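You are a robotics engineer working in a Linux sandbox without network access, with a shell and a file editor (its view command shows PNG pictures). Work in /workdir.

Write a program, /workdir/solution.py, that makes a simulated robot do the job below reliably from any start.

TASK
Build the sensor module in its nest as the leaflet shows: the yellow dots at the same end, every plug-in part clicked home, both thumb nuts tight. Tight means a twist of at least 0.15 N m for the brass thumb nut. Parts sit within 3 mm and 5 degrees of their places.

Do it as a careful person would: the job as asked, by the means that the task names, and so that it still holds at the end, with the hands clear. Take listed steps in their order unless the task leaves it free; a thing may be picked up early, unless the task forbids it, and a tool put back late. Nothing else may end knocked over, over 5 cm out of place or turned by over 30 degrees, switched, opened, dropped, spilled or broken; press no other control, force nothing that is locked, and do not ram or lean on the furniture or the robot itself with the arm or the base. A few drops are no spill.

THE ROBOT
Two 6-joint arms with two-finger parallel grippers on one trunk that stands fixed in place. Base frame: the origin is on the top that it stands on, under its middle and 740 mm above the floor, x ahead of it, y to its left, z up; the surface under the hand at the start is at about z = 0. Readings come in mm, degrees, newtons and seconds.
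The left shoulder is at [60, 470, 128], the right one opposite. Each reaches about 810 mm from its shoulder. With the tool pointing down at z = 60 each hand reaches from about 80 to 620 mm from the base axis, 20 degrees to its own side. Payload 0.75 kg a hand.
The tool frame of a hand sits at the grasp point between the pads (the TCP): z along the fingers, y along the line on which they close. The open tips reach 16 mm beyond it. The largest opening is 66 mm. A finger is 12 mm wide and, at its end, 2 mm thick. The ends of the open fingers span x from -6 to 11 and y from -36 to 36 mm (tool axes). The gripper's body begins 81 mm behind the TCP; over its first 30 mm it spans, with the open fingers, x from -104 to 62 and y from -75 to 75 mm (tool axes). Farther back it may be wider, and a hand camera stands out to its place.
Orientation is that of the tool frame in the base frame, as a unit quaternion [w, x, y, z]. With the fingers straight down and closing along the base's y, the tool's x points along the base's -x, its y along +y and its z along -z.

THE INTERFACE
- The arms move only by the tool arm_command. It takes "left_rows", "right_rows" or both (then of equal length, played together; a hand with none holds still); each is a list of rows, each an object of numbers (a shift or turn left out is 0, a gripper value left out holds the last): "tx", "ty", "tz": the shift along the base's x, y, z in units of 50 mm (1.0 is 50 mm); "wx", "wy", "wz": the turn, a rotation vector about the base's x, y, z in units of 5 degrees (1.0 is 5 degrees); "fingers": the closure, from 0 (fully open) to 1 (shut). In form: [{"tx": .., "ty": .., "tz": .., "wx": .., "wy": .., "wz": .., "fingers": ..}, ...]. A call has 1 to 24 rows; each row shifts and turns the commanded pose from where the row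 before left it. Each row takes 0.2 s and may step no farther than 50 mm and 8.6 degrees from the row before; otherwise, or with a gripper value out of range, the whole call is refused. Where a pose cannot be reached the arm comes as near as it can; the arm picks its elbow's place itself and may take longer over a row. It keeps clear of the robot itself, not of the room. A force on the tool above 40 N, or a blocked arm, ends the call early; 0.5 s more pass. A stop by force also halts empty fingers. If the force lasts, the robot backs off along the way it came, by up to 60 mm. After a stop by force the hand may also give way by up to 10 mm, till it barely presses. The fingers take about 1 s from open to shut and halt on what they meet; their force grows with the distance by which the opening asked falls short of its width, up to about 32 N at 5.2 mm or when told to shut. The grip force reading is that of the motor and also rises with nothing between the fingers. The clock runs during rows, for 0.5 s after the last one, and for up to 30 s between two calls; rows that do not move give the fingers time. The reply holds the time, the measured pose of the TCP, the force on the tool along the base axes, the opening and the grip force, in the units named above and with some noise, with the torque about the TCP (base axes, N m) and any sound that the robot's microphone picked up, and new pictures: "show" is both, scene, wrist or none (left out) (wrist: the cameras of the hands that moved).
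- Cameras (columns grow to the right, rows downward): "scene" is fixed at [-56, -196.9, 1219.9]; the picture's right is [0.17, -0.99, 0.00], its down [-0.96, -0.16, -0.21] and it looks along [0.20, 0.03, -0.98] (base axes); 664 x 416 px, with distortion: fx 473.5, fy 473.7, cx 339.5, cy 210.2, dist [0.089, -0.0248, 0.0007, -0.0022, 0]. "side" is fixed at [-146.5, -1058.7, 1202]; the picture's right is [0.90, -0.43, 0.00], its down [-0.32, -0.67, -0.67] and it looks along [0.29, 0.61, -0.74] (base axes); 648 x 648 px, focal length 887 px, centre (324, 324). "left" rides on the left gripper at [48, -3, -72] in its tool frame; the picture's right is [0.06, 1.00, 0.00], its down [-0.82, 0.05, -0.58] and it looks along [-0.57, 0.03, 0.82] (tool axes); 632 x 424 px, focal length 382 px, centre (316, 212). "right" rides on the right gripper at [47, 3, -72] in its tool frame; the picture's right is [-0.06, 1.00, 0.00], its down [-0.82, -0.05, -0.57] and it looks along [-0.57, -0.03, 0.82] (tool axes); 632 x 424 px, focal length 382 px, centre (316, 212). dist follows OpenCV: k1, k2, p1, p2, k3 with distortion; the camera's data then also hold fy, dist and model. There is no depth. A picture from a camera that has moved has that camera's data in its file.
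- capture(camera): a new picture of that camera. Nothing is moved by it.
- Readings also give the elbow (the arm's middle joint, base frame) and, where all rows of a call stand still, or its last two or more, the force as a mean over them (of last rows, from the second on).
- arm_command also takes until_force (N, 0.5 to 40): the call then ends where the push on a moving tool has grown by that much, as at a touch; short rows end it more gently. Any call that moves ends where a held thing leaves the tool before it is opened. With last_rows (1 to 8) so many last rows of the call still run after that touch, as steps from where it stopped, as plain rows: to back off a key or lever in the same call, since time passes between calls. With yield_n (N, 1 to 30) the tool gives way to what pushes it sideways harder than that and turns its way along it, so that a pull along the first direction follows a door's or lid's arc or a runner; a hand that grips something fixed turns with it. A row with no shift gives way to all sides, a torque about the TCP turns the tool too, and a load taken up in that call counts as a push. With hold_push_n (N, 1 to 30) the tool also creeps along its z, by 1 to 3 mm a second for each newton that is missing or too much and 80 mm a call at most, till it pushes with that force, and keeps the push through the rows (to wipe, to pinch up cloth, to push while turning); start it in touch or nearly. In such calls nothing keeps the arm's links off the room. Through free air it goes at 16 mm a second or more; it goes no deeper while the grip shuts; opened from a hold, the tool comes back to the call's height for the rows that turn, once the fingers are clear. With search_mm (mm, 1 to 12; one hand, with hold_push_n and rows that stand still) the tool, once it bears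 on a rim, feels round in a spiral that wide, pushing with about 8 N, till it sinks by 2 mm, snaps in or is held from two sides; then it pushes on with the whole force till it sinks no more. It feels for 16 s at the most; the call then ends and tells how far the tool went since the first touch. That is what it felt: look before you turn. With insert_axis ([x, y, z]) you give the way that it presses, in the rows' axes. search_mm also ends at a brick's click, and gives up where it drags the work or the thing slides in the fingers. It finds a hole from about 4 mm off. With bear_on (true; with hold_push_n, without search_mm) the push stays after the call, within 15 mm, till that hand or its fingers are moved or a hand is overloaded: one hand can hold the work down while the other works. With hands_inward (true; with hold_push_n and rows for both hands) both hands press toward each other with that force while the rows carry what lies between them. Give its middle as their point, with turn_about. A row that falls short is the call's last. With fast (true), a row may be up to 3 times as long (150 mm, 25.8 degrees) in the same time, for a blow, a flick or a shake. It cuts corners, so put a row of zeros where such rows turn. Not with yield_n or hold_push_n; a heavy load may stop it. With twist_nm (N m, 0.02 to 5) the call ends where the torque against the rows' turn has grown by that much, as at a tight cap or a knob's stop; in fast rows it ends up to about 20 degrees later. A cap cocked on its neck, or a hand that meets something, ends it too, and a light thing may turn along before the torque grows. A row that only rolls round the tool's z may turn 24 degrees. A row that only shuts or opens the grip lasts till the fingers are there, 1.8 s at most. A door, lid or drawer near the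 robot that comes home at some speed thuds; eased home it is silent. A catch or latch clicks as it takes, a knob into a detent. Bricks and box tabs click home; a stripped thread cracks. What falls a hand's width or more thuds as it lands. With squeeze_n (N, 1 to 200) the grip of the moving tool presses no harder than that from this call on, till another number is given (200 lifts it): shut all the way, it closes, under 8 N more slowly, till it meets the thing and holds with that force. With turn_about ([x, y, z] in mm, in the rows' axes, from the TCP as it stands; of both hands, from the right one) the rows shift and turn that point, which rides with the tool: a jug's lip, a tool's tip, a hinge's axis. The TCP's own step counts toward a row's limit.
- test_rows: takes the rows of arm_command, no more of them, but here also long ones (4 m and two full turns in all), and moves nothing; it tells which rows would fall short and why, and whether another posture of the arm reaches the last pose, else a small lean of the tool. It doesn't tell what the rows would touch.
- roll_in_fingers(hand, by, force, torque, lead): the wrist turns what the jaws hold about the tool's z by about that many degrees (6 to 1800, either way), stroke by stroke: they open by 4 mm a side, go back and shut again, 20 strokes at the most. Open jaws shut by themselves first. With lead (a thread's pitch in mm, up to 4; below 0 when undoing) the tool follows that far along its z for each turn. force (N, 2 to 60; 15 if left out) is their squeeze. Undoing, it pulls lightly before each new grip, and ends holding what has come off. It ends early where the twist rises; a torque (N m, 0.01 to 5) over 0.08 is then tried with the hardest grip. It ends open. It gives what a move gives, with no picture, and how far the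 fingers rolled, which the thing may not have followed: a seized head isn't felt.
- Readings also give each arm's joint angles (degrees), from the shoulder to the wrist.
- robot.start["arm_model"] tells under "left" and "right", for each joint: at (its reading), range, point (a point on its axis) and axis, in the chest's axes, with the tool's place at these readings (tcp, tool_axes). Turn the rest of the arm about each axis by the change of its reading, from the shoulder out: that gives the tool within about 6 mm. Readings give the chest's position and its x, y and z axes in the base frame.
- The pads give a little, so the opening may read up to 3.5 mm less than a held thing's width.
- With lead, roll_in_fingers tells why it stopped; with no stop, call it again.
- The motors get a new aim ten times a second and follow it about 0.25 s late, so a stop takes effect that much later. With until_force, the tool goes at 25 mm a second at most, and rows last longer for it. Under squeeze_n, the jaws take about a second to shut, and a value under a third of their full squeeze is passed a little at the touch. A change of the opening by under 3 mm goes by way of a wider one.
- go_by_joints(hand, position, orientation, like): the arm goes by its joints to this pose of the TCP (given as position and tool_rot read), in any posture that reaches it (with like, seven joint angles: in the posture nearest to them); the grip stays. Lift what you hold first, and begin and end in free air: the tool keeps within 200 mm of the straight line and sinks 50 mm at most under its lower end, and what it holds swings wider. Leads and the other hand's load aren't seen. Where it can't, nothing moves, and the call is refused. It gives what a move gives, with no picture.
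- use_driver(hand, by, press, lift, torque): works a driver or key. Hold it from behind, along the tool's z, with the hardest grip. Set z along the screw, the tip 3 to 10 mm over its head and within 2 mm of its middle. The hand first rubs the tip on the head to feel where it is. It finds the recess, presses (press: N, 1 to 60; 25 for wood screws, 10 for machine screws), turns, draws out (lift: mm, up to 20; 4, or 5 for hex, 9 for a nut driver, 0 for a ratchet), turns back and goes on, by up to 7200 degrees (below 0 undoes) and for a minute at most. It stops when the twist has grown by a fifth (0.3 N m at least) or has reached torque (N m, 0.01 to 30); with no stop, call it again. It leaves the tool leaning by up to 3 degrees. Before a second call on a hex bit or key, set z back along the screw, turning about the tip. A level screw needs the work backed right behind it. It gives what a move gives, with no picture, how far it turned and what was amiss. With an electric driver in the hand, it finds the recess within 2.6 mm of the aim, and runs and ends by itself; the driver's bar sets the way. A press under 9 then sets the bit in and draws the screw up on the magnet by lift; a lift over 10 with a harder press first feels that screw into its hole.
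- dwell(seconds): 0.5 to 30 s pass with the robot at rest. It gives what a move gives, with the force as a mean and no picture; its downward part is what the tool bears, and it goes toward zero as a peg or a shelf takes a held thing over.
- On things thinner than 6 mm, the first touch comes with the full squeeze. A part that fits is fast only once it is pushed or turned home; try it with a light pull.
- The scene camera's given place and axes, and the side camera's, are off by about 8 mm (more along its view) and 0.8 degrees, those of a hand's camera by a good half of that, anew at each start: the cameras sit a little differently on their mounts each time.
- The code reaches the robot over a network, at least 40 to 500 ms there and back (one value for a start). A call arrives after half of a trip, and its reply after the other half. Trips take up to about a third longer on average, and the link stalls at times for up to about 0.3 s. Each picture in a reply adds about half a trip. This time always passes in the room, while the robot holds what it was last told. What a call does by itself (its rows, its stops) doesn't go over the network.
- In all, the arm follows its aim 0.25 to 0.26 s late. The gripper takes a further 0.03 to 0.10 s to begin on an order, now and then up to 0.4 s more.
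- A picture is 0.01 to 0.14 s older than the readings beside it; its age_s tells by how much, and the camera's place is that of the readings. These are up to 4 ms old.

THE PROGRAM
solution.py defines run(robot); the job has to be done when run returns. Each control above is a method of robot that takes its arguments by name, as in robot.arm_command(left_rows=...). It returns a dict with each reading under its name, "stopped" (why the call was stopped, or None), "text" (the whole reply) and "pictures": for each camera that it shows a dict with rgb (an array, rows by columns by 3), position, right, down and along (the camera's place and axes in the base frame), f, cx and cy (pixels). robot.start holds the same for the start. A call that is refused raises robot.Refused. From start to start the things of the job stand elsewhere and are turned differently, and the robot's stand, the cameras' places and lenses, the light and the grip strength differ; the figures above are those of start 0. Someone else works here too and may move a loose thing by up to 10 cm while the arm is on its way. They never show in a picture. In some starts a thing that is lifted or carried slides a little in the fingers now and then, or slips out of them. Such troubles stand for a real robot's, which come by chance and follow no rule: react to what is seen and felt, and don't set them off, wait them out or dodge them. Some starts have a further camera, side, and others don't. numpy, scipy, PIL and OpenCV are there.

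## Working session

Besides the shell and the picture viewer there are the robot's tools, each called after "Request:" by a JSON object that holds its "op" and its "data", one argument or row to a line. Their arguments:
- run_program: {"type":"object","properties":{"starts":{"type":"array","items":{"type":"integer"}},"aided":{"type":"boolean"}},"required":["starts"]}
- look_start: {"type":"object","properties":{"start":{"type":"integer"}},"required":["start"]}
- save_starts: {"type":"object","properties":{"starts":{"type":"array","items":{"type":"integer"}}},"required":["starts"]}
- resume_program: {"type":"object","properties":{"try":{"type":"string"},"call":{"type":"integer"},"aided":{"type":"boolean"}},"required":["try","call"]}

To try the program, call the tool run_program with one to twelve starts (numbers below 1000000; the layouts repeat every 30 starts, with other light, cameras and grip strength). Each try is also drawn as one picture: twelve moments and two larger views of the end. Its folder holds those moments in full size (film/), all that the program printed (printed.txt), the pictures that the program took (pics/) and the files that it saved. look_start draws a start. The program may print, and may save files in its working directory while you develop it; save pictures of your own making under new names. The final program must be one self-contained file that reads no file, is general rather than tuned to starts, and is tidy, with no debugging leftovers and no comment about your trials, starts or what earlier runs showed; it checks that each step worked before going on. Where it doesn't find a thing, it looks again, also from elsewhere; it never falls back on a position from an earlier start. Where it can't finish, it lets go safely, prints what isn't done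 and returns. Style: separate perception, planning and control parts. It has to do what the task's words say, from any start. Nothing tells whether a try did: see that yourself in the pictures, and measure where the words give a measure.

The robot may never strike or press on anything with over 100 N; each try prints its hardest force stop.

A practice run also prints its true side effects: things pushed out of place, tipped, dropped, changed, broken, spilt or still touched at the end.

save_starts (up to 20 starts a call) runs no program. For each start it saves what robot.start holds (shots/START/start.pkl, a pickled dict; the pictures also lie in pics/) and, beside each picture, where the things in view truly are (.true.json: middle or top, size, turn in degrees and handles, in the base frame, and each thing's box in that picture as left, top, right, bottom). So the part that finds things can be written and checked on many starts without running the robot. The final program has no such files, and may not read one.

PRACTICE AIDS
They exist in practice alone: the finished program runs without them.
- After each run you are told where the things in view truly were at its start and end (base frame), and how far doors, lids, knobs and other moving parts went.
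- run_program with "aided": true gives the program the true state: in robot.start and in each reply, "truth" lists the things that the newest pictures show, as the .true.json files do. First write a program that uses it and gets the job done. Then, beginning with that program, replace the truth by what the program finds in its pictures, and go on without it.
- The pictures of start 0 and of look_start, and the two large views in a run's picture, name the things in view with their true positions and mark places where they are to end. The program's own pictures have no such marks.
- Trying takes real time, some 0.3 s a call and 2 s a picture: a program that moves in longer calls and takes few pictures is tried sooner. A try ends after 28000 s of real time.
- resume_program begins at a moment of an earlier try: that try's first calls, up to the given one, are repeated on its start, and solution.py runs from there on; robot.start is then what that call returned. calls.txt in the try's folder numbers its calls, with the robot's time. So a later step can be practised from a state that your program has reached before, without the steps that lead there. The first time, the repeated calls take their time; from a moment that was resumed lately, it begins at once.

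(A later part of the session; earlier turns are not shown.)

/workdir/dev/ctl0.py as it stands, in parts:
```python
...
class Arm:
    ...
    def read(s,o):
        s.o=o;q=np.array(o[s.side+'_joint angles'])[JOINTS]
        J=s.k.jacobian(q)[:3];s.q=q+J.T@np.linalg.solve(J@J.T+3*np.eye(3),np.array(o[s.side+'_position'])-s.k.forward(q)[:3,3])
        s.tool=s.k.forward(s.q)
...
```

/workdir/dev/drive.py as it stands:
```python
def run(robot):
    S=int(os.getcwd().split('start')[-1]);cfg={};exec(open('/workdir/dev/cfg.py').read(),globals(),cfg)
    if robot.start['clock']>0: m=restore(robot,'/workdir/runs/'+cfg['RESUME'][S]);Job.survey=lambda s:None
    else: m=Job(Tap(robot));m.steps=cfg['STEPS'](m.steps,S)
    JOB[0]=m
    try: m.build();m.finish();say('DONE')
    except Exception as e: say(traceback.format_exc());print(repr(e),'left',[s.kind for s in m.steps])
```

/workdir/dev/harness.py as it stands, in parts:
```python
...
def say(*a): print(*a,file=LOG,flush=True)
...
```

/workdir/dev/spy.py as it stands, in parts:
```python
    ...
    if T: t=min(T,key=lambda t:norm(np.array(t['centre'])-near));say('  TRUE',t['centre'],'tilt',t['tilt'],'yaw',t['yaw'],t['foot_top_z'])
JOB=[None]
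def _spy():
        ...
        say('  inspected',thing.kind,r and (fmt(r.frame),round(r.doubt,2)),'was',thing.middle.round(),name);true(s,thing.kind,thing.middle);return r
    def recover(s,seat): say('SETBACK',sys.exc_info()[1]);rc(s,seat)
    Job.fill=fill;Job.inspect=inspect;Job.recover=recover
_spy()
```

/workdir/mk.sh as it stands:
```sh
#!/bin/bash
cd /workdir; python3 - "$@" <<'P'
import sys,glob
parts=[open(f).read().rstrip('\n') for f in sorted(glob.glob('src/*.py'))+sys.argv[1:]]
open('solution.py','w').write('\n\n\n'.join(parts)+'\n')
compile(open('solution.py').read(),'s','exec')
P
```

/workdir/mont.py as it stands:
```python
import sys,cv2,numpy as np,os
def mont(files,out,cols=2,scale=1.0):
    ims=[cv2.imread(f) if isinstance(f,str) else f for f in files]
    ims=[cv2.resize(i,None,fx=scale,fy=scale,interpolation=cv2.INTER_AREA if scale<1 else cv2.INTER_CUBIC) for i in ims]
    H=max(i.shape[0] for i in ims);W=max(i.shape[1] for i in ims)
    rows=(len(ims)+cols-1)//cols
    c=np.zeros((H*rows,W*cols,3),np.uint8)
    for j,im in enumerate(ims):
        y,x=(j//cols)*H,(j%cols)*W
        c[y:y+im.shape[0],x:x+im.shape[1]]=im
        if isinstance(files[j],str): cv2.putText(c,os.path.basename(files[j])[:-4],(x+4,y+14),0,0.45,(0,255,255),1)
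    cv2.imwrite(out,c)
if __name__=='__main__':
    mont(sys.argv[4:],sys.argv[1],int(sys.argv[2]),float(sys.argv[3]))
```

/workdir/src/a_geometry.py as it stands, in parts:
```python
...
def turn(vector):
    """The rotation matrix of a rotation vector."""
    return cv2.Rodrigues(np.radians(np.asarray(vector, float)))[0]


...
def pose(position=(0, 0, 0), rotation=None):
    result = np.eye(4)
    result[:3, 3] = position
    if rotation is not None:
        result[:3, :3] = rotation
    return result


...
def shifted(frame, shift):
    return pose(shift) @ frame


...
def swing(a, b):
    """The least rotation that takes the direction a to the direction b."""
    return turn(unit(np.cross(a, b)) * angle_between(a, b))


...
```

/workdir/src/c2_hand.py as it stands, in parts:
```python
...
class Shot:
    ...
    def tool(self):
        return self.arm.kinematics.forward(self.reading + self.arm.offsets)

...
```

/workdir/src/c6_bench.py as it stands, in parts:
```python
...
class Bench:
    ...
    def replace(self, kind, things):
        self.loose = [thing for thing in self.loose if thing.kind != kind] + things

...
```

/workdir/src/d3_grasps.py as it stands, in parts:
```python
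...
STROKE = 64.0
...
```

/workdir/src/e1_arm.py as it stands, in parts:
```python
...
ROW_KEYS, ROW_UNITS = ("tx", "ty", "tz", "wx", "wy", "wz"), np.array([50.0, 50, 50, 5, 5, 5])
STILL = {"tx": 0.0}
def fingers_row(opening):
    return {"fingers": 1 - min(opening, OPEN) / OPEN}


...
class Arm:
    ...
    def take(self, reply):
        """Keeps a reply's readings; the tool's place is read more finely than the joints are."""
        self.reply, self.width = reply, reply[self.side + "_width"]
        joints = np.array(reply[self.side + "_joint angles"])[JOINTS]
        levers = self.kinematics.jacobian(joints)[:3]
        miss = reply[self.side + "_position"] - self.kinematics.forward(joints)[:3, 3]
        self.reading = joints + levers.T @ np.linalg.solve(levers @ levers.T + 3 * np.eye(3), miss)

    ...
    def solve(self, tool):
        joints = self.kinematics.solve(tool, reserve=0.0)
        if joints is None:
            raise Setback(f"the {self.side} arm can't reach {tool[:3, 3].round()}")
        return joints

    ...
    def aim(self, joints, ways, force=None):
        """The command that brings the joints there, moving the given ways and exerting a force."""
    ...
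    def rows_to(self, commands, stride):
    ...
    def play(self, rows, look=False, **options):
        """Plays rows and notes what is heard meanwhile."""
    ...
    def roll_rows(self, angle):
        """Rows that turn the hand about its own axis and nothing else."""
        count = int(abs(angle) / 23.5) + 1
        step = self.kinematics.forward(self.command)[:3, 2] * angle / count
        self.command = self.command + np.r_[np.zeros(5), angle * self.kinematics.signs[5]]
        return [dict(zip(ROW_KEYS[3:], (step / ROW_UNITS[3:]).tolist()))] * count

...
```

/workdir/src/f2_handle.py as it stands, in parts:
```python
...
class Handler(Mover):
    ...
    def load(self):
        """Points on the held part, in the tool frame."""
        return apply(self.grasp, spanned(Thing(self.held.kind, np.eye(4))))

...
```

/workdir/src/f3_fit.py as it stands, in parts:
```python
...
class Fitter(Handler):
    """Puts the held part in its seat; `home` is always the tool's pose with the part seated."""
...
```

```bash
cd /workdir; cat src/b2_models.py; ls runs/021_start4/*.jpg | head -30; grep -h -c . runs/021_start*/log.txt; grep -h heard runs/021_start*/log.txt | cut -c1-200 | head
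```

```text
# =============================================================================
# Shapes: the things of the job. The module's x runs from the yellow dot to the far end
# =============================================================================

PLATE_TOP = 6.0
HOUSING_TOP = PLATE_TOP + 22.0
POST_TOP, STUD_TOP = HOUSING_TOP + 21.5, HOUSING_TOP + 19.6
POSTS = [(x, y) for x in (-83.0, 83.0) for y in (-15.0, 15.0)]
STUDS = (-132.5, 132.5)
SPACER_HEIGHT, PCB, SOCKET_TOP, NOSE = 14.0, 1.6, 8.6, 6.0
EAR, THREAD_TOP = 3.0, HOUSING_TOP + 11.0
TRAY_TOP, HOLDER_TOP = 8.0, 15.0

BLACK, SLATE, STEEL, WHITE = (40, 40, 42), (64, 64, 66), (170, 170, 172), (212, 212, 207)
HOUSING_GREY, DOT, GREEN, BRASS = (140, 152, 152), (220, 182, 36), (60, 160, 90), (170, 135, 40)
SMOKY = (115, 130, 132)
CARD_COLOURS = {"red card": (185, 50, 45), "blue card": (45, 85, 190), "yellow card": (218, 178, 36)}

# kind, place along the board, outer size and colour
SOCKETS = [("plug", -66.5, 13.8, 29.5, (40, 130, 65)), ("fuse", -47.5, 8.4, 24.7, (50, 50, 52)),
           ("fuse", -28.5, 8.4, 24.7, (50, 50, 52)), ("relay", -9.5, 15.0, 29.0, (195, 195, 190)),
           ("red card", 9.5, 8.9, 28.8, (180, 45, 42)), ("blue card", 28.5, 8.9, 28.8, (45, 85, 185)),
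           ("yellow card", 47.5, 8.9, 28.8, (210, 170, 30)), ("plug", 66.5, 13.8, 29.5, (40, 130, 65))]
# place on the tray and outer size
HOLDERS = [(0, 0, 28.8, 8.9), (0, 50, 24.7, 8.4), (0, 100, 28.8, 8.9), (0, 150, 29.5, 14.0),
           (60, 0, 24.7, 8.4), (60, 50, 29.5, 14.5), (60, 100, 29.5, 14.5), (60, 150, 28.8, 8.9)]


def plate_shape():
    pieces = [box(350, 99.5, 0, PLATE_TOP, (200, 200, 203), gloss=True)]
    for end in (-1, 1):
        pieces.append(box(11, 29.4, PLATE_TOP, PLATE_TOP + 10, BLACK, end * 154.3))
        for side in (-1, 1):
            pieces += [box(34.4, 11.7, PLATE_TOP, PLATE_TOP + 10, BLACK, end * 122.6, side * 27.8),
                       cylinder(7.5, PLATE_TOP, PLATE_TOP + 3, BLACK, end * 165.1, side * 40)]
    return Solid(pieces)


def housing_shape():
    top = HOUSING_TOP
    pieces = [box(194.4, 56.6, PLATE_TOP, top, HOUSING_GREY), box(296, 41.2, PLATE_TOP, top - 0.01, HOUSING_GREY),
              box(194.4, 56.5, top, top + 0.05, (55, 55, 55)), box(189, 51.1, top, top + 0.1, HOUSING_GREY),
              cylinder(14.7, top, top + 0.05, DOT, -111.1)]
    pieces += [cylinder(3.9, top, POST_TOP, (75, 85, 90), x, y) for x, y in POSTS]
    pieces += [cylinder(5.8, top, STUD_TOP, (70, 75, 80), x, gloss=True) for x in STUDS]
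    pieces += [box(17, 17, top - 19, top - 3, STEEL, x, -37.5, gloss=True, traced=False) for x in (46, 77)]
    return Solid(pieces)


def board_shape():
    pieces = [box(180, 45.8, 0, PCB, (40, 90, 52), gloss=True), cylinder(12.4, PCB, PCB + 0.05, DOT, -82.3)]
    pieces += [cylinder(5.2, PCB, PCB + 0.05, (90, 110, 130), x, y) for x, y in POSTS]
    return Solid(pieces + [box(length, width, PCB, SOCKET_TOP, colour, x) for _, x, length, width, colour in SOCKETS])


def hood_pieces():
    return [box(194.2, 57.4, 0, 53.6, SMOKY, gloss=True), box(191.4, 54.6, 53.6, 55, SMOKY, gloss=True),
            *(box(22.6, 16.3, 55, 55.05, WHITE, x) for x in (-81.9, 81.9))]


def cover_shape():
    ears = box(296.5, 40.3, 0, EAR, (108, 128, 142), gloss=True)
    return Solid(hood_pieces() + [ears] + [cylinder(7.5, EAR, EAR + 0.05, BENCH, x) for x in STUDS])


def module_shape():
    """The housing with the cover on it."""
    pieces = [box(194.2, 56.6, PLATE_TOP, HOUSING_TOP, SMOKY), box(296.3, 40.8, PLATE_TOP, HOUSING_TOP + EAR, SMOKY)]
    pieces += [cylinder(5.6, HOUSING_TOP, STUD_TOP, (200, 200, 205), x) for x in STUDS]
    return Solid(pieces + moved(hood_pieces(), Z * HOUSING_TOP))


def tray_shape():
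    pieces = [box(209, 218.6, 0, TRAY_TOP, SLATE, 74.7, 75.3)]
    pieces += [cylinder(3.5, TRAY_TOP, 16, BLACK, 112, y) for y in (0, 50, 100, 150)]
    return Solid(pieces + [box(length, width, TRAY_TOP, HOLDER_TOP, SLATE, x, y) for x, y, length, width in HOLDERS])


def card_shape(colour):
    return Solid([box(6.7, 27.7, 25, 31, colour), box(3, 27.7, NOSE + 1, 25, colour),
                  box(3, 23, 0, NOSE + 1, colour, traced=False), box(6, 22, 11, 22, BLACK, traced=False)])


def plug_shape():
    pieces = [box(13, 28, NOSE, 23, GREEN), box(7.2, 23.4, 0, NOSE, GREEN)]
    for y in (-9.6, -3.2, 3.2, 9.6):
        pieces += [cylinder(4.4, 23, 23.05, STEEL, 0, y, gloss=True), box(13.1, 4, 10, 15, (45, 50, 48), 0, y)]
    return Solid(pieces)


def leaflet_shape():
    return Solid([box(15, 420, 0, 26 * step + 26, WHITE, 15 * step + 7.5) for step in range(10)]
                 + [box(40, 420, 0, 260, WHITE, 170)])


def bored(pieces, diameter, height, colour):
    return Solid(pieces + [cylinder(diameter, z - 0.05, z + 0.05, colour) for z in (0, height)])


SHAPES = {
    "plate": plate_shape(), "housing": housing_shape(), "nest": Solid(plate_shape().pieces + housing_shape().pieces),
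    "board": board_shape(), "cover": cover_shape(), "module": module_shape(), "tray": tray_shape(),
    "plug": plug_shape(),
    "relay": Solid([box(13.9, 28, 9, 31, WHITE), box(13.9, 28, NOSE, 9, BLACK), box(8, 22.6, 0, NOSE, BLACK)]),
    "fuse": Solid([box(8.7, 26, NOSE, 25, (205, 115, 35))]
                  + [box(2, 6.2, 0, NOSE, STEEL, 0, y, gloss=True) for y in (-6.1, 6.1)]
                  + [box(2.3, 2.3, 25, 25.05, STEEL, 0, y, gloss=True) for y in (-6.1, 6.1)]),
    "nut": bored([cylinder(23.4, 7.7, 14.8, BRASS, gloss=True), cylinder(13.6, 0, 7.7, BRASS, gloss=True),
                  cylinder(21, 14.8, 16, BRASS, gloss=True, traced=False)], 6.6, 16, (30, 20, 10)),
    "spacer": bored([cylinder(12, 0, SPACER_HEIGHT, WHITE)], 4.5, SPACER_HEIGHT, (50, 55, 60)),
    "leaflet": leaflet_shape(),
    "mast": Solid([cylinder(132, 0, 12, STEEL), cylinder(84, 0, 70, SLATE), cylinder(44, 0, 1200, SLATE)]),
    "arm base": Solid([cylinder(222, 0, 6, BLACK), cylinder(136, 0, 160, BLACK), box(130, 100, 0, 65, BLACK, -130)]),
    **{kind: card_shape(colour) for kind, colour in CARD_COLOURS.items()},
}


@dataclass(eq=False)
class Thing:
    kind: str
    frame: np.ndarray
    doubt: float = 0.0
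    seen_from: float = np.inf
    light: float = 1.0

    @property
    def solid(self):
        return SHAPES[self.kind]

    @property
    def middle(self):
        return apply(self.frame, self.solid.middle)

    @property
    def corners(self):
        return apply(self.frame, self.solid.corners)

    def at(self, frame):
        return replace(self, frame=frame)

    def distance(self, points):
        return self.solid.distance(apply(inverse(self.frame), np.reshape(points, (-1, 3))))
runs/021_start4/v001_inspect_cover.jpg
runs/021_start4/v002_sight_housing.jpg
runs/021_start4/v003_refit_cover.jpg
runs/021_start4/v004_hand_cover.jpg
runs/021_start4/v005_hand_cover.jpg
runs/021_start4/v006_confirm_cover.jpg
runs/021_start4/v007_inspect_tray.jpg
runs/021_start4/v008_inspect_nut.jpg
runs/021_start4/v009_refit_nut.jpg
runs/021_start4/v010_hand_nut.jpg
runs/021_start4/v011_hand_nut.jpg
runs/021_start4/v012_sight_module.jpg
runs/021_start4/v013_inspect_tray.jpg
runs/021_start4/v014_inspect_nut.jpg
runs/021_start4/v015_refit_nut.jpg
runs/021_start4/v016_hand_nut.jpg
runs/021_start4/v017_hand_nut.jpg
runs/021_start4/v018_sight_module.jpg
runs/021_start4/v019_hand_nut.jpg
runs/021_start4/v020_hand_nut.jpg
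runs/021_start4/v021_hand_nut.jpg
runs/021_start4/v022_hand_nut.jpg
runs/021_start4/v023_hand_nut.jpg
runs/021_start4/v024_hand_nut.jpg
runs/021_start4/v025_hand_nut.jpg
runs/021_start4/v026_hand_nut.jpg
runs/021_start4/v027_inspect_nut.jpg
runs/021_start4/v028_refit_nut.jpg
runs/021_start4/v029_hand_nut.jpg
runs/021_start4/v030_hand_nut.jpg
1143
1479
1268
```

```bash
cd /workdir; python3 mont.py /tmp/m.png 2 0.6 runs/021_start9/v009_hand_nut.jpg runs/021_start9/v014_hand_nut.jpg runs/021_start9/v010_hand_nut.jpg runs/021_start4/v018_sight_module.jpg; cat src/c5_parts.py; cat src/c6_bench.py
```

```text
# =============================================================================
# Perception: the small parts
# =============================================================================

KINDS_OF_COLOUR = {"red": ("red card",), "blue": ("blue card",), "green": ("plug",),
                   "warm": ("fuse", "nut", "yellow card"), "white": ("spacer", "relay")}
ROUND = ("spacer", "nut")
FAN = np.array([[np.cos(a), np.sin(a)] for a in np.radians(np.arange(0, 360, 15))]).T


def resting_turns(kind):
    """The ways in which a small part can rest: its turn, the yaw after which it looks the same, and the rarity."""
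    upright, side, end, head = np.eye(3), turn(Y * 90), turn(X * 90), turn(Y * 180)
    if kind == "spacer":
        return [(upright, 15, 0), (side, 180, 1)]
    if kind == "nut":
        return [(upright, 15, 0), (head, 15, 3), (side, 360, 2), (turn(Y * 51), 360, 2)]
    if kind == "fuse":
        return [(side, 360, 0), (upright, 180, 5), (end, 360, 5), (head, 180, 5)]
    return [(upright, 180, 0), (side, 360, 1), (end, 360, 1), (head, 180, 3)]


def resting(kind, rotation, x, y, floor):
    """The pose of a part with its middle over a place and its lowest corner on a floor."""
    solid = SHAPES[kind]
    middle = rotation @ solid.middle
    return pose((x - middle[0], y - middle[1], floor - (solid.corners @ rotation[2]).min()), rotation)


def floor_under(point, things):
    return TRAY_TOP if any(t.kind == "tray" and t.distance([*point[:2], 4])[0] < 0 for t in things) else 0.0


@dataclass
class Blob:
    colour: str
    pixels: np.ndarray
    place: np.ndarray
    floor: float
    range: float


def find_blobs(view, large):
    """Patches of a part's colour and size that none of the large things accounts for."""
    masks, blobs = colour_masks(view.smooth), []
    for colour in KINDS_OF_COLOUR:
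        mask = cv2.morphologyEx((masks[colour] & ~view.hidden).astype(np.uint8), cv2.MORPH_OPEN, np.ones((2, 2), np.uint8))
        count, labels, stats, centres = cv2.connectedComponentsWithStats(
            cv2.morphologyEx(mask, cv2.MORPH_CLOSE, np.ones((5, 5), np.uint8)))
        for label in np.flatnonzero(stats[1:, 4] >= 12) + 1:
            floor = floor_under(view.at_height(centres[label], 18.0), large)
            place = view.at_height(centres[label], floor + 10.0)
            scale = view.depth(place) / view.focal
            if not (50 < stats[label, 4] * scale ** 2 < 1900 and stats[label, 2:4].max() * scale < 62):
                continue
            pixels = np.argwhere(labels == label)[:, ::-1]
            hiding = [thing for thing in large if thing.kind != "tray"]
            covered = cast(hiding, view.eye, view.rays(pixels[::len(pixels) // 30 + 1]))[3] >= 0
            ring = np.round(view.project(place * [1, 1, 0] + 36 * np.c_[FAN.T, 0 * FAN[0]])).astype(int)
            ring = ring[view.sees(ring)]
            if covered.mean() < 0.6 and (floor > 0 or masks["bench"][ring[:, 1], ring[:, 0]].sum() > 0.3 * len(ring)):
                whole = view.sees(pixels[:, None] + 2 * CUBE[::2, :2]).all()
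                slant = max(angle_between(view.eye - place, Z) - 35, 0)
                blobs.append(Blob(colour, pixels, place, floor, norm(view.eye - place) + 10 * slant + 500 * (not whole)))
    return blobs


def guesses(view, blob, kind):
    """For each way of resting, the poses whose coloured outline is most like the blob: misfit, rarity and thing."""
    solid = SHAPES[kind]
    coloured = np.concatenate([hull for hull, piece in zip(solid.hulls, solid.pieces)
                               if piece.colour == solid.pieces[0].colour])
    extents = (blob.pixels @ FAN).max(0) + 0.5
    for rotation, period, rarity in resting_turns(kind):
        ranked = []
        for yaw in range(0, period, 15):
            frame = resting(kind, turn(Z * yaw) @ rotation, *blob.place[:2], blob.floor)
            misses = extents - (view.project(apply(frame, coloured)) @ FAN).max(0)
            shift = FAN @ misses * 2 / len(misses)
            middle = apply(frame, solid.middle)
            frame = shifted(frame, view.at_height(view.project(middle) + shift, middle[2]) - middle)
            ranked.append((np.std(misses - shift @ FAN) + 0.3 * abs(misses.mean()), yaw, frame))
        ranked.sort(key=lambda entry: entry[0])
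        taken = []
        for miss, yaw, frame in ranked:
            if len(taken) < max(period // 90, 1) and all(abs(wrapped(yaw - other, period)) > 50 for other in taken):
                taken.append(yaw)
                yield miss * view.depth(blob.place) / view.focal, rarity, Thing(kind, frame)


def unlikeness(view, thing, others, pixels):
    """How badly the picture agrees at these pixels with the thing being there; each face has its own shading."""
    _, colour, gloss, owner = cast([thing, *others], view.eye, view.rays(pixels))
    steps = contrast(view.smooth[pixels[:, 1], pixels[:, 0]], colour)
    faces = np.unique((colour / 12).round() @ [1, 32, 1024], return_inverse=True)[1]
    means = np.stack([np.bincount(faces, step) for step in steps.T], 1) / np.bincount(faces)[:, None]
    leeway = np.where(owner[:, None] == 0, [0.35, 0.3, 0.2, 0.45], [0.25, 0.1, 0.1, 0.1])
    leeway[gloss, 0] = 0.7
    steps -= 0.9 * means[faces].clip(-leeway, leeway)
    return float((np.linalg.norm(steps, axis=1) - 0.08).clip(0, 0.6).mean())


def surroundings(view, middle, radius):
    size = radius * view.focal / view.depth(middle)
    steps = np.linspace(-size, size, 36)
    grid = np.stack(np.meshgrid(steps, steps), -1).reshape(-1, 2)
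    pixels = np.round(grid[np.hypot(*grid.T) <= size] + view.project(middle)).astype(int)
    return pixels[view.sees(pixels)]


RESTING, LEANING = (4, 4, 0.7, 0.7, 0.7, 10), (4, 4, 4, 7, 7, 5)


def identify(view, blob, others, kinds=None, tries=10):
    """The part that a blob most likely is, in its likeliest pose."""
    options = sorted((guess for kind in kinds or KINDS_OF_COLOUR[blob.colour] for guess in guesses(view, blob, kind)),
                     key=lambda guess: guess[0] + 0.3 * guess[1])
    others = overlapping(view, options[0][2], others, 30)
    pixels = surroundings(view, blob.place, norm(options[0][2].solid.high - options[0][2].solid.low) / 2 + 1)
    results = []
    for miss, rarity, thing in options[:tries]:
        if miss < 2 * options[0][0] + 1.5:
            fit = fit_thing(view, thing, RESTING, others, reaches=(6, 4))
            thing = Thing(thing.kind, fit.frame)
            thing.doubt = unlikeness(view, thing, others, pixels) + 0.08 * (1 - fit.support) + 0.01 * rarity
            thing.seen_from = blob.range
            results.append(thing)
    return min(results, key=lambda thing: thing.doubt)


def refit(view, thing, others):
    """A part's exact pose in a near view: resting as it was, or leaning if the picture says so."""
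    flat = fit_thing(view, thing, RESTING, others, reaches=(18, 9, 5, 4))
    leaning = fit_thing(view, thing.at(flat.frame), LEANING, others, reaches=(10, 6, 4))
    if leaning.support < flat.support + 0.04 or angle_between(leaning.frame[2, :3], flat.frame[2, :3]) < 3:
        return flat
    sight = thing.middle - view.eye
    sunk = thing.corners[:, 2].min() - thing.at(leaning.frame).corners[:, 2].min()
    leaning.frame = shifted(leaning.frame, sight * max(sunk, 0) / sight[2])
    return leaning


HELD_FAST, SLID = (0.6, 0.2, 0.4, 0.4, 0.5, 0.6), (4.0, 0.4, 4.0, 2.0, 10.0, 4.0)


def fit_in_hand(view, thing, tool, others):
    """A held part's pose: where the fingers took it, unless the picture shows that it has slid or turned."""
    pivot = tool @ pose(PAD)
    fast = fit_thing(view, thing, HELD_FAST, others, pivot, (8, 5, 4))
    slid = fit_thing(view, thing, SLID, others, pivot, (24, 12, 6, 4))
    for shift, angle in ((6, 0), (0, 20), (0, -20), (12, 0), (4, 40), (4, -40)):
        if max(fast.support, slid.support) < 0.3:
            guess = shifted(pivot @ pose(rotation=turn(Y * angle)) @ inverse(pivot) @ thing.frame, -Z * shift)
            other = fit_thing(view, thing.at(guess), SLID, others, pivot, (24, 12, 6, 4))
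            slid = other if other.support > slid.support + 0.05 else slid
    return slid if slid.support > fast.support + 0.07 else fast
# =============================================================================
# Perception: what is known of the bench
# =============================================================================

class Bench:
    """The fixtures, the loose things and those that are built in already."""

    def __init__(self, arms):
        self.shoulders = [arm.kinematics.shoulder * [1, 1, 0] for arm in arms]
        self.fixtures = [Thing("mast", np.eye(4))] + [Thing("arm base", pose(place)) for place in self.shoulders]
        self.loose, self.built = [], []
        self.bare = self.clutter = None

    @property
    def things(self):
        return self.fixtures + self.built + self.loose

    @property
    def large(self):
        return self.fixtures + self.built + [thing for thing in self.loose if thing.kind in LARGE]

    def without(self, *some):
        return [thing for thing in self.things if not any(thing is other for other in some)]

    def of_kind(self, kind):
        return [thing for thing in self.loose if thing.kind == kind]

    def built_in(self, kind):
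        return next((thing for thing in self.built if thing.kind == kind), None)

    def replace(self, kind, things):
        self.loose = [thing for thing in self.loose if thing.kind != kind] + things

    def note_large(self, kind, views):
        known = [thing for thing in self.large if thing.kind != kind]
        spread = (15, 15, 8, 8, 8, 5) if kind == "board" else (15, 15, 2, 0.5, 0.5, 5)
        fit, view = find_large(kind, views, known, spread)
        if fit.support > 0.3:
            self.replace(kind, [Thing(kind, fit.frame if kind == "board" else levelled(fit.frame))])

    def note_ground(self, views):
        """Finds the leaflet, the bare parts of the bench and dark things that have no model."""
        ground = Mosaic(views, 0)
        leaflet = find_leaflet(ground, self.large)
        self.fixtures += [leaflet] if leaflet else []
        self.bare = ground.share["bench"] > 0.6
        dark = ground.share["dark"] > 0.7
        for thing in self.large:
            dark[ground.under(thing, 30)] = False
        self.clutter = 16 * ndimage.binary_opening(dark, np.ones((2, 2))).astype(np.uint8)

    def note_parts(self, views):
        """Takes in the small parts that the views show, unless they are known from a better view."""
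        order = list(KINDS_OF_COLOUR)
        sightings = [(view, blob) for view in views for blob in find_blobs(view, self.large)
                     if min(norm(blob.place - place) for place in self.shoulders) < 700]
        for view, blob in sorted(sightings, key=lambda pair: (order.index(pair[1].colour), pair[1].range)):
            sight = view.eye + np.outer(view.depth(blob.place) + np.arange(-24, 25, 4), view.rays(blob.pixels.mean(0)))
            near = [thing for thing in self.loose if thing.kind not in LARGE and thing.distance(sight).min() < 6]
            stale = [thing for thing in near if thing.kind in KINDS_OF_COLOUR[blob.colour] and blob.range < 0.8 * thing.seen_from]
            if len(stale) < len(near) and not stale:
                continue
            thing = identify(view, blob, self.without(*stale))
            if thing.doubt < 0.45:
                self.loose = [other for other in self.loose if other not in stale] + [thing]
```

View /tmp/m.png

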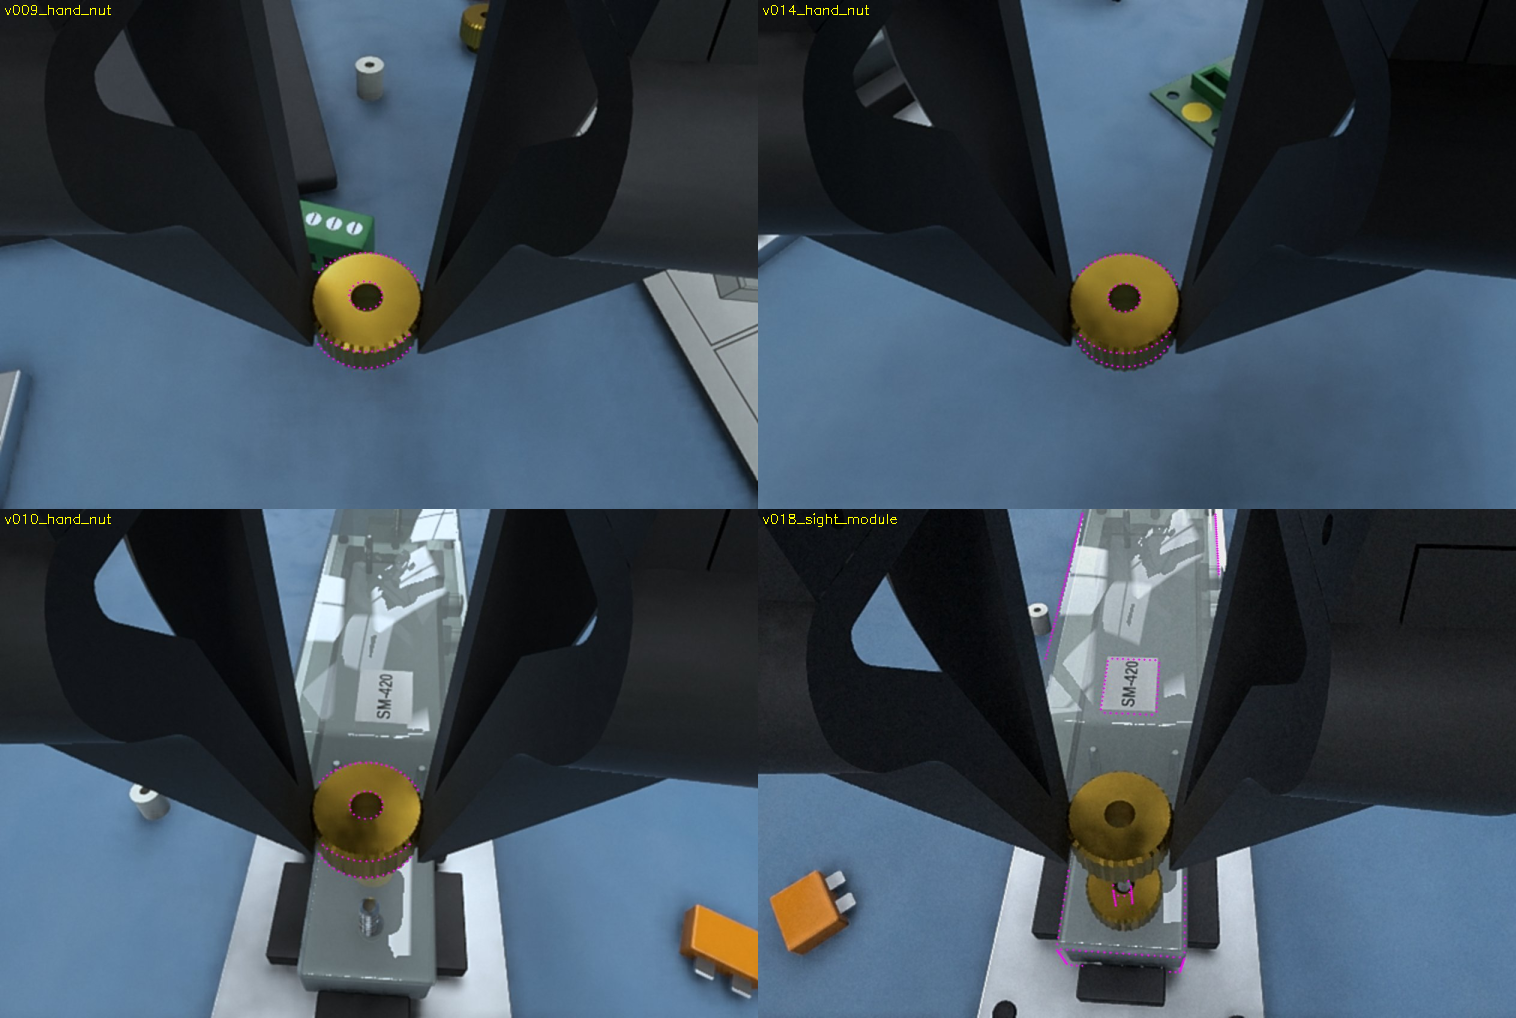

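```bash
cd /workdir
cat > dev/exp_nut.py <<'E'
def _sd(self, arm, home):
    axis = (arm.tool @ self.grasp)[:2, 3]
    start = pose((*axis, home[2, 3] + 1.0), swing(home[:3, 2], -Z) @ home[:3, :3] @ turn(Z * STROKE / 2))
    width = self.hold.width
    arm.play(arm.roll_rows(STROKE / 2) + [STILL])
    def follow(strokes):
        joints = arm.solve(shifted(start, -Z * min(strokes * STROKE / 400, 6)))
        command = arm.aim(joints, 0.5 * np.sign(joints - arm.joints))
        rows = arm.rows_to([command], 48.0); arm.command = command
        return rows
    for strokes in range(0, 30, 2):
        f = follow(strokes); rows = []
        for _ in range(2):
            rows += [fingers_row(width + 6), *f, *arm.roll_rows(-STROKE), STILL, fingers_row(width - 3.5), *arm.roll_rows(STROKE), STILL]; f = []
        arm.play(rows)
    R = self.robot; key = arm.side + "_rows"
    def yaw(o): say('   nut', [(t['centre'], t['yaw']) for t in o['truth'] if 'nut' in t['name'] and t['centre'][2] > 30], 'roll', o[arm.side + '_joint angles'][6], 'M', o[arm.side + '_moment'], 'grip', o[arm.side+'_grip_force'])
    for strokes in range(30, 50):
        arm.play([fingers_row(width + 6), *follow(strokes), *arm.roll_rows(-STROKE), STILL, fingers_row(width - 3.5)], look=True); yaw(arm.reply)
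        rows = sum((arm.roll_rows(STROKE / 8) for _ in range(8)), [])
        o = R.arm_command(**{key: rows}, twist_nm=0.08, show='wrist'); yaw(o); arm.take(o)
        if o['stopped']: say(o['text']); break
    z = arm.tool[:3, 2]
    roll = lambda a, n: [dict(zip(ROW_KEYS[3:], (z * a / n / 5).tolist()))] * n
    for tw, grip in ((0.12, 3.5), (0.16, 3.5), (0.2, 3.5), (0.25, 3.5), (0.3, 3.5), (0.3, 24), (0.4, 24)):
        o = R.arm_command(**{key: [fingers_row(width + 6)] + roll(-12, 2) + [STILL, fingers_row(width - grip)]}, show='wrist'); yaw(o)
        o = R.arm_command(**{key: roll(24, 12)}, twist_nm=tw, show='wrist'); yaw(o)
    raise RuntimeError('end')
Fitter.screw_down = _sd
E
python3 - <<'P'
import re
s=open('/workdir/dev/spy.py').read()
s=s.replace("def recover(s,seat): say('SETBACK',sys.exc_info()[1]);rc(s,seat)","""NS=[0]
    def recover(s,seat):
        say('SETBACK',sys.exc_info()[1]);NS[0]+=1
        if NS[0]>LIMIT[0]: raise RuntimeError('too many setbacks')
        rc(s,seat)""").replace("JOB=[None]","JOB=[None];LIMIT=[4]")
open('/workdir/dev/spy.py','w').write(s)
s=open('/workdir/dev/drive.py').read()
s=s.replace("    JOB[0]=m\n","    JOB[0]=m;LIMIT[0]=cfg.get('LIMIT',4)\n")
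open('/workdir/dev/drive.py','w').write(s)
P
cat > dev/cfg.py <<'E'
RESUME={4:'021_start4/ck_48.pkl'}
STEPS=lambda s,S:s[13:15]
LIMIT=1
E
ls runs/021_start4/ck*; ./mk.sh dev/harness.py dev/spy.py dev/exp_nut.py dev/drive.py
```

```text
runs/021_start4/ck_28.pkl
runs/021_start4/ck_48.pkl
```

Request:
{"op": "resume_program", "data": {
  "try": "021_start4",
  "call": 48,
  "aided": true
}}

```text
start 4: the program ran to its end; ended at 328 s after 55 calls; force stops 0; side effects: slim nut0 is still touched; picture: runs/022_start4/film.png
truly, at the start (base frame, mm): circuit board middle [44.0, -223.0, 7.0], turned 26.0 degrees; clear cover middle [473.0, -395.0, 28.0], turned 0.0 degrees; spacer middle [334.0, -41.0, 7.0], turned -155.0 degrees; spacer middle [292.0, 520.0, 7.0], turned 117.0 degrees; spacer middle [182.0, -21.0, 7.0], turned -134.0 degrees; spacer middle [110.0, 50.0, 7.0], turned 40.0 degrees; terminal plug middle [131.0, 330.0, 12.0], turned 131.0 degrees; blade fuse middle [355.0, 390.0, 13.0], turned 108.0 degrees; blade fuse middle [394.0, 132.0, 5.0], turned 42.0 degrees; relay middle [515.0, 471.0, 16.0], turned 93.0 degrees; red sensor card middle [240.0, 255.0, 25.0], turned -90.0 degrees; blue sensor card middle [300.0, 405.0, 25.0], turned -90.0 degrees; yellow sensor card middle [240.0, 355.0, 25.0], turned -90.0 degrees; terminal plug middle [161.0, 237.0, 12.0], turned -7.0 degrees; brass thumb nut middle [409.0, 363.0, 16.0], turned 61.0 degrees; brass thumb nut middle [331.0, 326.0, 16.0], turned -68.0 degrees
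truly, at the end (base frame, mm): circuit board middle [44.0, -223.0, 7.0], turned 26.0 degrees; clear cover middle [269.0, 1.0, 56.0], turned -90.0 degrees; spacer middle [334.0, -41.0, 7.0], turned -155.0 degrees; spacer middle [292.0, 520.0, 7.0], turned 117.0 degrees; spacer middle [182.0, -21.0, 7.0], turned -134.0 degrees; spacer middle [110.0, 50.0, 7.0], turned 40.0 degrees; terminal plug middle [131.0, 330.0, 12.0], turned 131.0 degrees; blade fuse middle [355.0, 390.0, 13.0], turned 95.0 degrees; blade fuse middle [394.0, 132.0, 5.0], turned 42.0 degrees; relay middle [515.0, 471.0, 16.0], turned 93.0 degrees; red sensor card middle [240.0, 255.0, 25.0], turned -90.0 degrees; blue sensor card middle [300.0, 405.0, 25.0], turned -90.0 degrees; yellow sensor card middle [240.0, 355.0, 25.0], turned -90.0 degrees; terminal plug middle [161.0, 237.0, 12.0], turned -7.0 degrees; brass thumb nut middle [269.0, 132.0, 41.0], turned -16.0 degrees; brass thumb nut middle [331.0, 326.0, 16.0], turned -68.0 degrees
RuntimeError('end') left ['nut']
```

```bash
cd /workdir; tail -90 runs/022_start4/log.txt | cut -c1-260
```

```text
#81 t257.2 arm_co l r8 {'twist_nm': 0.08} [269.3 130.9  59.3] w 22.9 F [ 2. -5.  0.]  
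   nut [([270.0, 131.0, 42.0], -138.0)] roll -68.0 M [-0.09, -0.02, 0.02] grip 7.9
#82 t259.9 arm_co l r7  [269.7 131.4  59.3] w 23.0 F [  7. -10.   1.]  
   nut [([269.0, 131.0, 42.0], -138.0)] roll -4.3 M [0.3, 0.29, 0.01] grip 9.3
#83 t262.3 arm_co l r8 {'twist_nm': 0.08} [269.3 131.6  59.1] w 22.9 F [  7. -11.   0.]  
   nut [([269.0, 131.0, 41.0], 162.0)] roll -67.9 M [0.27, 0.21, 0.04] grip 9.2
#84 t265.4 arm_co l r7  [269.7 131.8  59.2] w 23.0 F [-4.  8. -1.]  
   nut [([269.0, 131.0, 41.0], 162.0)] roll -4.6 M [-0.21, -0.27, -0.06] grip 9.3
#85 t268.9 arm_co l r8 {'twist_nm': 0.08} [269.6 131.8  59. ] w 22.9 F [-4.  6.  1.]  
   nut [([269.0, 131.0, 41.0], 102.0)] roll -67.8 M [0.03, 0.15, 0.1] grip 8.5
#86 t272.0 arm_co l r7  [269.8 131.6  59.1] w 23.0 F [-2.  1.  0.]  
   nut [([269.0, 131.0, 41.0], 102.0)] roll -4.9 M [0.09, -0.13, -0.07] grip 9.3
#87 t275.2 arm_co l r8 {'twist_nm': 0.08} [269.4 131.8  58.9] w 22.9 F [-3.  6. -0.]  
   nut [([269.0, 131.0, 41.0], 42.0)] roll -68.0 M [-0.12, -0.06, 0.04] grip 8.9
#88 t278.2 arm_co l r7  [269.7 131.9  58.8] w 23.0 F [ 2. -4.  5.]  
   nut [([269.0, 131.0, 41.0], 42.0)] roll -4.9 M [0.42, 0.16, -0.12] grip 9.1
#89 t281.0 arm_co l r8 {'twist_nm': 0.08} [269.8 132.8  58.6] w 22.9 F [-1.  2. -1.] stopped in row 8 (left hand): the torque grew by the amount asked; the commanded pose is now the measured one stopped in row 8 (left hand): the torque grew by the amount asked
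   nut [([269.0, 131.0, 41.0], -4.0)] roll -57.6 M [0.02, -0.11, -0.14] grip 8.9
clock: 281.0
left_position: [269.8, 132.8, 58.6]
left_tool_rot: [-0.002, 0.848, 0.531, 0.001]
left_contact_force: [-1.2, 2.1, -0.8]
left_moment: [0.02, -0.11, -0.14]
left_width: 22.9
left_grip_force: 8.9
left_joint angles: [58.2, 14.9, 0.0, 103.8, -0.2, 61.5, -57.6]
left_elbow: [131.0, 355.9, 402.9]
right_position: [271.9, -570.7, 307.9]
right_tool_rot: [-0.093, 0.23, 0.968, 0.026]
right_contact_force: [-0.3, 0.3, -0.3]
right_moment: [0.0, 0.01, -0.01]
right_width: 66.1
right_grip_force: 0.1
right_joint angles: [-25.9, -14.7, 0.0, 91.1, 0.7, 114.7, 1.0]
right_elbow: [43.1, -462.0, 432.9]
left joints allow a turn about the tool's z of: [110.0, -230.0]
chest position: [0.3, -0.1, 128.0]
chest axes: [[1.0, 0.0, 0.0], [0.0, 1.0, 0.0], [0.0, 0.0, 1.0]]
stopped in row 8 (left hand): the torque grew by the amount asked; the commanded pose is now the measured one
#90 t284.1 arm_co l r5  [269.5 132.6  58.6] w 23.2 F [-2.  2.  0.]  
   nut [([269.0, 131.0, 41.0], -4.0)] roll -44.8 M [-0.24, -0.29, -0.03] grip 11.3
#91 t288.4 arm_co l r12 {'twist_nm': 0.12} [271.  133.7  58.8] w 23.2 F [ 3. -4.  4.]  
   nut [([270.0, 131.0, 41.0], -5.0)] roll -68.7 M [0.18, 0.04, 0.1] grip 11.9
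#92 t290.8 arm_co l r5  [269.8 132.2  58.7] w 22.9 F [ 1. -1. -0.]  
   nut [([269.0, 131.0, 41.0], -5.0)] roll -57.1 M [-0.23, -0.28, -0.01] grip 9.4
#93 t295.2 arm_co l r12 {'twist_nm': 0.16} [272.7 135.   58.6] w 22.5 F [ 6. -2.  3.]  
   nut [([269.0, 131.0, 41.0], -6.0)] roll -81.1 M [0.37, 0.26, 0.15] grip 9.5
#94 t297.7 arm_co l r5  [270.2 133.1  58.6] w 23.2 F [-2.  4. -0.]  
   nut [([269.0, 131.0, 41.0], -6.0)] roll -69.2 M [-0.28, -0.34, -0.05] grip 12.1
#95 t301.2 arm_co l r12 {'twist_nm': 0.2} [271.1 133.3  58.7] w 22.9 F [-1.  2. -0.]  
   nut [([269.0, 131.0, 41.0], -6.0)] roll -92.8 M [-0.02, -0.2, 0.1] grip 10.9
#96 t303.9 arm_co l r5  [270.  133.2  59.5] w 23.0 F [-1.  4.  0.]  
   nut [([269.0, 132.0, 41.0], -6.0)] roll -81.8 M [-0.2, -0.23, -0.13] grip 11.5
#97 t308.3 arm_co l r12 {'twist_nm': 0.25} [272.1 133.7  59.5] w 23.0 F [ 2.  2. -0.]  
   nut [([269.0, 132.0, 41.0], -10.0)] roll -105.3 M [0.28, 0.17, 0.17] grip 11.3
#98 t310.5 arm_co l r5  [270.6 132.9  60.8] w 22.9 F [-5.  9. -0.]  
   nut [([270.0, 132.0, 42.0], -10.0)] roll -93.7 M [-0.33, -0.3, -0.04] grip 9.1
#99 t314.5 arm_co l r12 {'twist_nm': 0.3} [273.6 133.2  61. ] w 22.5 F [1. 3. 0.]  
   nut [([269.0, 132.0, 42.0], -10.0)] roll -117.5 M [-0.05, -0.19, 0.09] grip 8.9
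#100 t316.6 arm_co l r5  [269.3 132.1  61.1] w 22.9 F [-1.  4.  2.]  
   nut [([270.0, 132.0, 41.0], -10.0)] roll -106.6 M [-0.19, 0.11, -0.2] grip 24.7
#101 t320.9 arm_co l r12 {'twist_nm': 0.3} [270.4 133.2  61.1] w 22.3 F [-7. 11. -1.]  
   nut [([270.0, 132.0, 41.0], -13.0)] roll -129.2 M [-0.34, -0.37, 0.21] grip 25.0
#102 t323.1 arm_co l r5  [270.1 132.5  60.9] w 22.7 F [-1.  2.  4.]  
   nut [([271.0, 132.0, 41.0], -13.0)] roll -118.5 M [0.02, -0.02, -0.17] grip 25.3
#103 t328.2 arm_co l r12 {'twist_nm': 0.4} [271.7 133.1  60.9] w 22.9 F [-6.  9. -0.]  
   nut [([269.0, 132.0, 41.0], -16.0)] roll -141.2 M [-0.41, -0.26, 0.27] grip 24.8
Traceback (most recent call last):
  File "solution.py", line 2291, in run
    try: m.build();m.finish();say('DONE')
         ~~~~~~~^^
  File "solution.py", line 2155, in build
    self.fill(self.steps[0])
    ~~~~~~~~~^^^^^^^^^^^^^^^
  File "solution.py", line 2241, in fill
    def fill(s,seat): JOB[0]=s;checkpoint(s,seat.kind);say('=====',seat.kind,f"t{s.robot.last['clock']:.0f}");fi(s,seat)
                                                                                                              ~~^^^^^^^^
  File "solution.py", line 2146, in fill
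    return self.bring(thing, seat, failed)
           ~~~~~~~~~~^^^^^^^^^^^^^^^^^^^^^
  File "solution.py", line 2125, in bring
    return self.install(move, seat)
           ~~~~~~~~~~~~^^^^^^^^^^^^
  File "solution.py", line 2075, in install
    self.screw_down(arm, home)
    ~~~~~~~~~~~~~~~^^^^^^^^^^^
  File "solution.py", line 2282, in _sd
    raise RuntimeError('end')
RuntimeError: end
```

```bash
cd /workdir; python3 - <<'P'
import pickle,glob,os
for d in sorted(glob.glob('runs/01[4-9]*')+glob.glob('runs/02*')):
    g={}
    for f in glob.glob(d+'/shots/*.pkl')[:60]:
        o=pickle.load(open(f,'rb'))
        for s in('left','right'):
            if o[s+'_grip_force']>15: g.setdefault(s,[]).append((o[s+'_grip_force'],o[s+'_width']))
    print(d,{s:sorted(v)[len(v)//2] for s,v in g.items()})
P
cat src/c2_hand.py | head -60
```

```text
runs/014_start4 {}
runs/014_start7 {}
runs/015_start2 {}
runs/015_start27 {}
runs/015_start4 {}
runs/015_start7 {}
runs/016_start4 {}
runs/017_start4 {}
runs/018_start4 {}
runs/019_start1 {}
runs/019_start10 {}
runs/019_start4 {}
runs/019_start9 {}
runs/020_start1 {}
runs/020_start10 {}
runs/020_start4 {}
runs/020_start9 {}
runs/021_start1 {'right': (32.9, 22.4), 'left': (33.2, 22.4)}
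runs/021_start4 {'left': (24.9, 22.5), 'right': (25.2, 57.4)}
runs/021_start9 {'left': (32.9, 23.0), 'right': (33.1, 57.3)}
runs/022_start4 {'left': (25.0, 22.3)}
# =============================================================================
# Perception: the fingers in the hand camera's picture
# =============================================================================

OPEN, TIP = 66.0, 16.0
TIP_SPAN = (-1.05, 8.75)
PAD = np.array([sum(TIP_SPAN) / 2, 0, TIP - 4.9])


def finger_corners(width, side, back):
    """The corners of a finger's cross section, `back` mm behind its tip, in the tool frame."""
    far, near = TIP_SPAN[0] - 0.366 * back, TIP_SPAN[1] + 0.2 * back
    inner, outer = width / 2 - 0.12 + 0.102 * back, width / 2 + 2.02 + 0.437 * back
    return np.array([[x, side * y, TIP - back] for x in (far, near) for y in (inner, outer)])


def finger_outline(view, frame, width):
    points, tangents = [], []
    for side in (1, -1):
        tip, base = finger_corners(width, side, 0), finger_corners(width, side, 50)
        for begin, end, shares in ((base[0], tip[0], np.linspace(0, 0.97, 36)),
                                   (tip[0], tip[2], np.linspace(0.15, 0.85, 10)),
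                                   (tip[3], base[3], np.linspace(0.03, 0.7, 30))):
            points.append(begin + shares[:, None] * (end - begin))
            tangents.append(np.tile(side * unit(end - begin), (len(shares), 1)))
    points, tangents = np.concatenate(points), np.concatenate(tangents)
    pixels = view.project(apply(frame, points))
    normals = image_normals(view, apply(frame, points), tangents @ frame[:3, :3].T)
    keep = view.sees(pixels, 6)
    steps = np.tile(contrast(np.array(BENCH, float), np.array([30.0, 32, 36])) * [1, 0.3, 0.3, 0.3], (keep.sum(), 1))
    return Outline(points[keep], pixels[keep], normals[keep], steps, np.zeros(keep.sum(), bool), None)


def fit_mount(view, width, doubt=1.0):
    """The camera's true pose in the tool frame, from the fingers' outline in a view given in that frame."""
    spread = doubt * np.array([4, 3, 4, 0.3, 0.3, 0.3])
    fit = align(view, lambda at, _: finger_outline(view, at, width), np.eye(4), spread,
                pose(view.eye), (40, 20, 8, 4) if doubt >= 1 else (8, 4))
    fit.frame = inverse(fit.frame) @ view.frame
    return fit


def hide_fingers(view, tool, width, margin=3):
    mask = np.zeros(view.hidden.shape, np.uint8)
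    for side in (1, -1):
        near, far = finger_corners(width, side, 0), finger_corners(width, side, 66)
        knuckle = [[x, side * (width / 2 + y), z] for x in (20, 33.5) for y in (5, 34) for z in (-36, -52)]
        for corners in (np.vstack([near, far]), np.vstack([knuckle, far])):
            pixels = view.project(apply(tool, corners)).clip(-5000, 5000)
            cv2.fillConvexPoly(mask, cv2.convexHull(np.round(pixels).astype(np.int32)), 1)
    view.hidden = cv2.dilate(mask, np.ones((2 * margin + 1, 2 * margin + 1), np.uint8)) > 0


def camera_frame(picture):
    axes = np.array([picture["right"], picture["down"], picture["along"]]).T
    return pose(picture["position"], Rotation.from_matrix(axes).as_matrix())


class Shot:
    """A hand camera's picture with the readings that go with it."""
```

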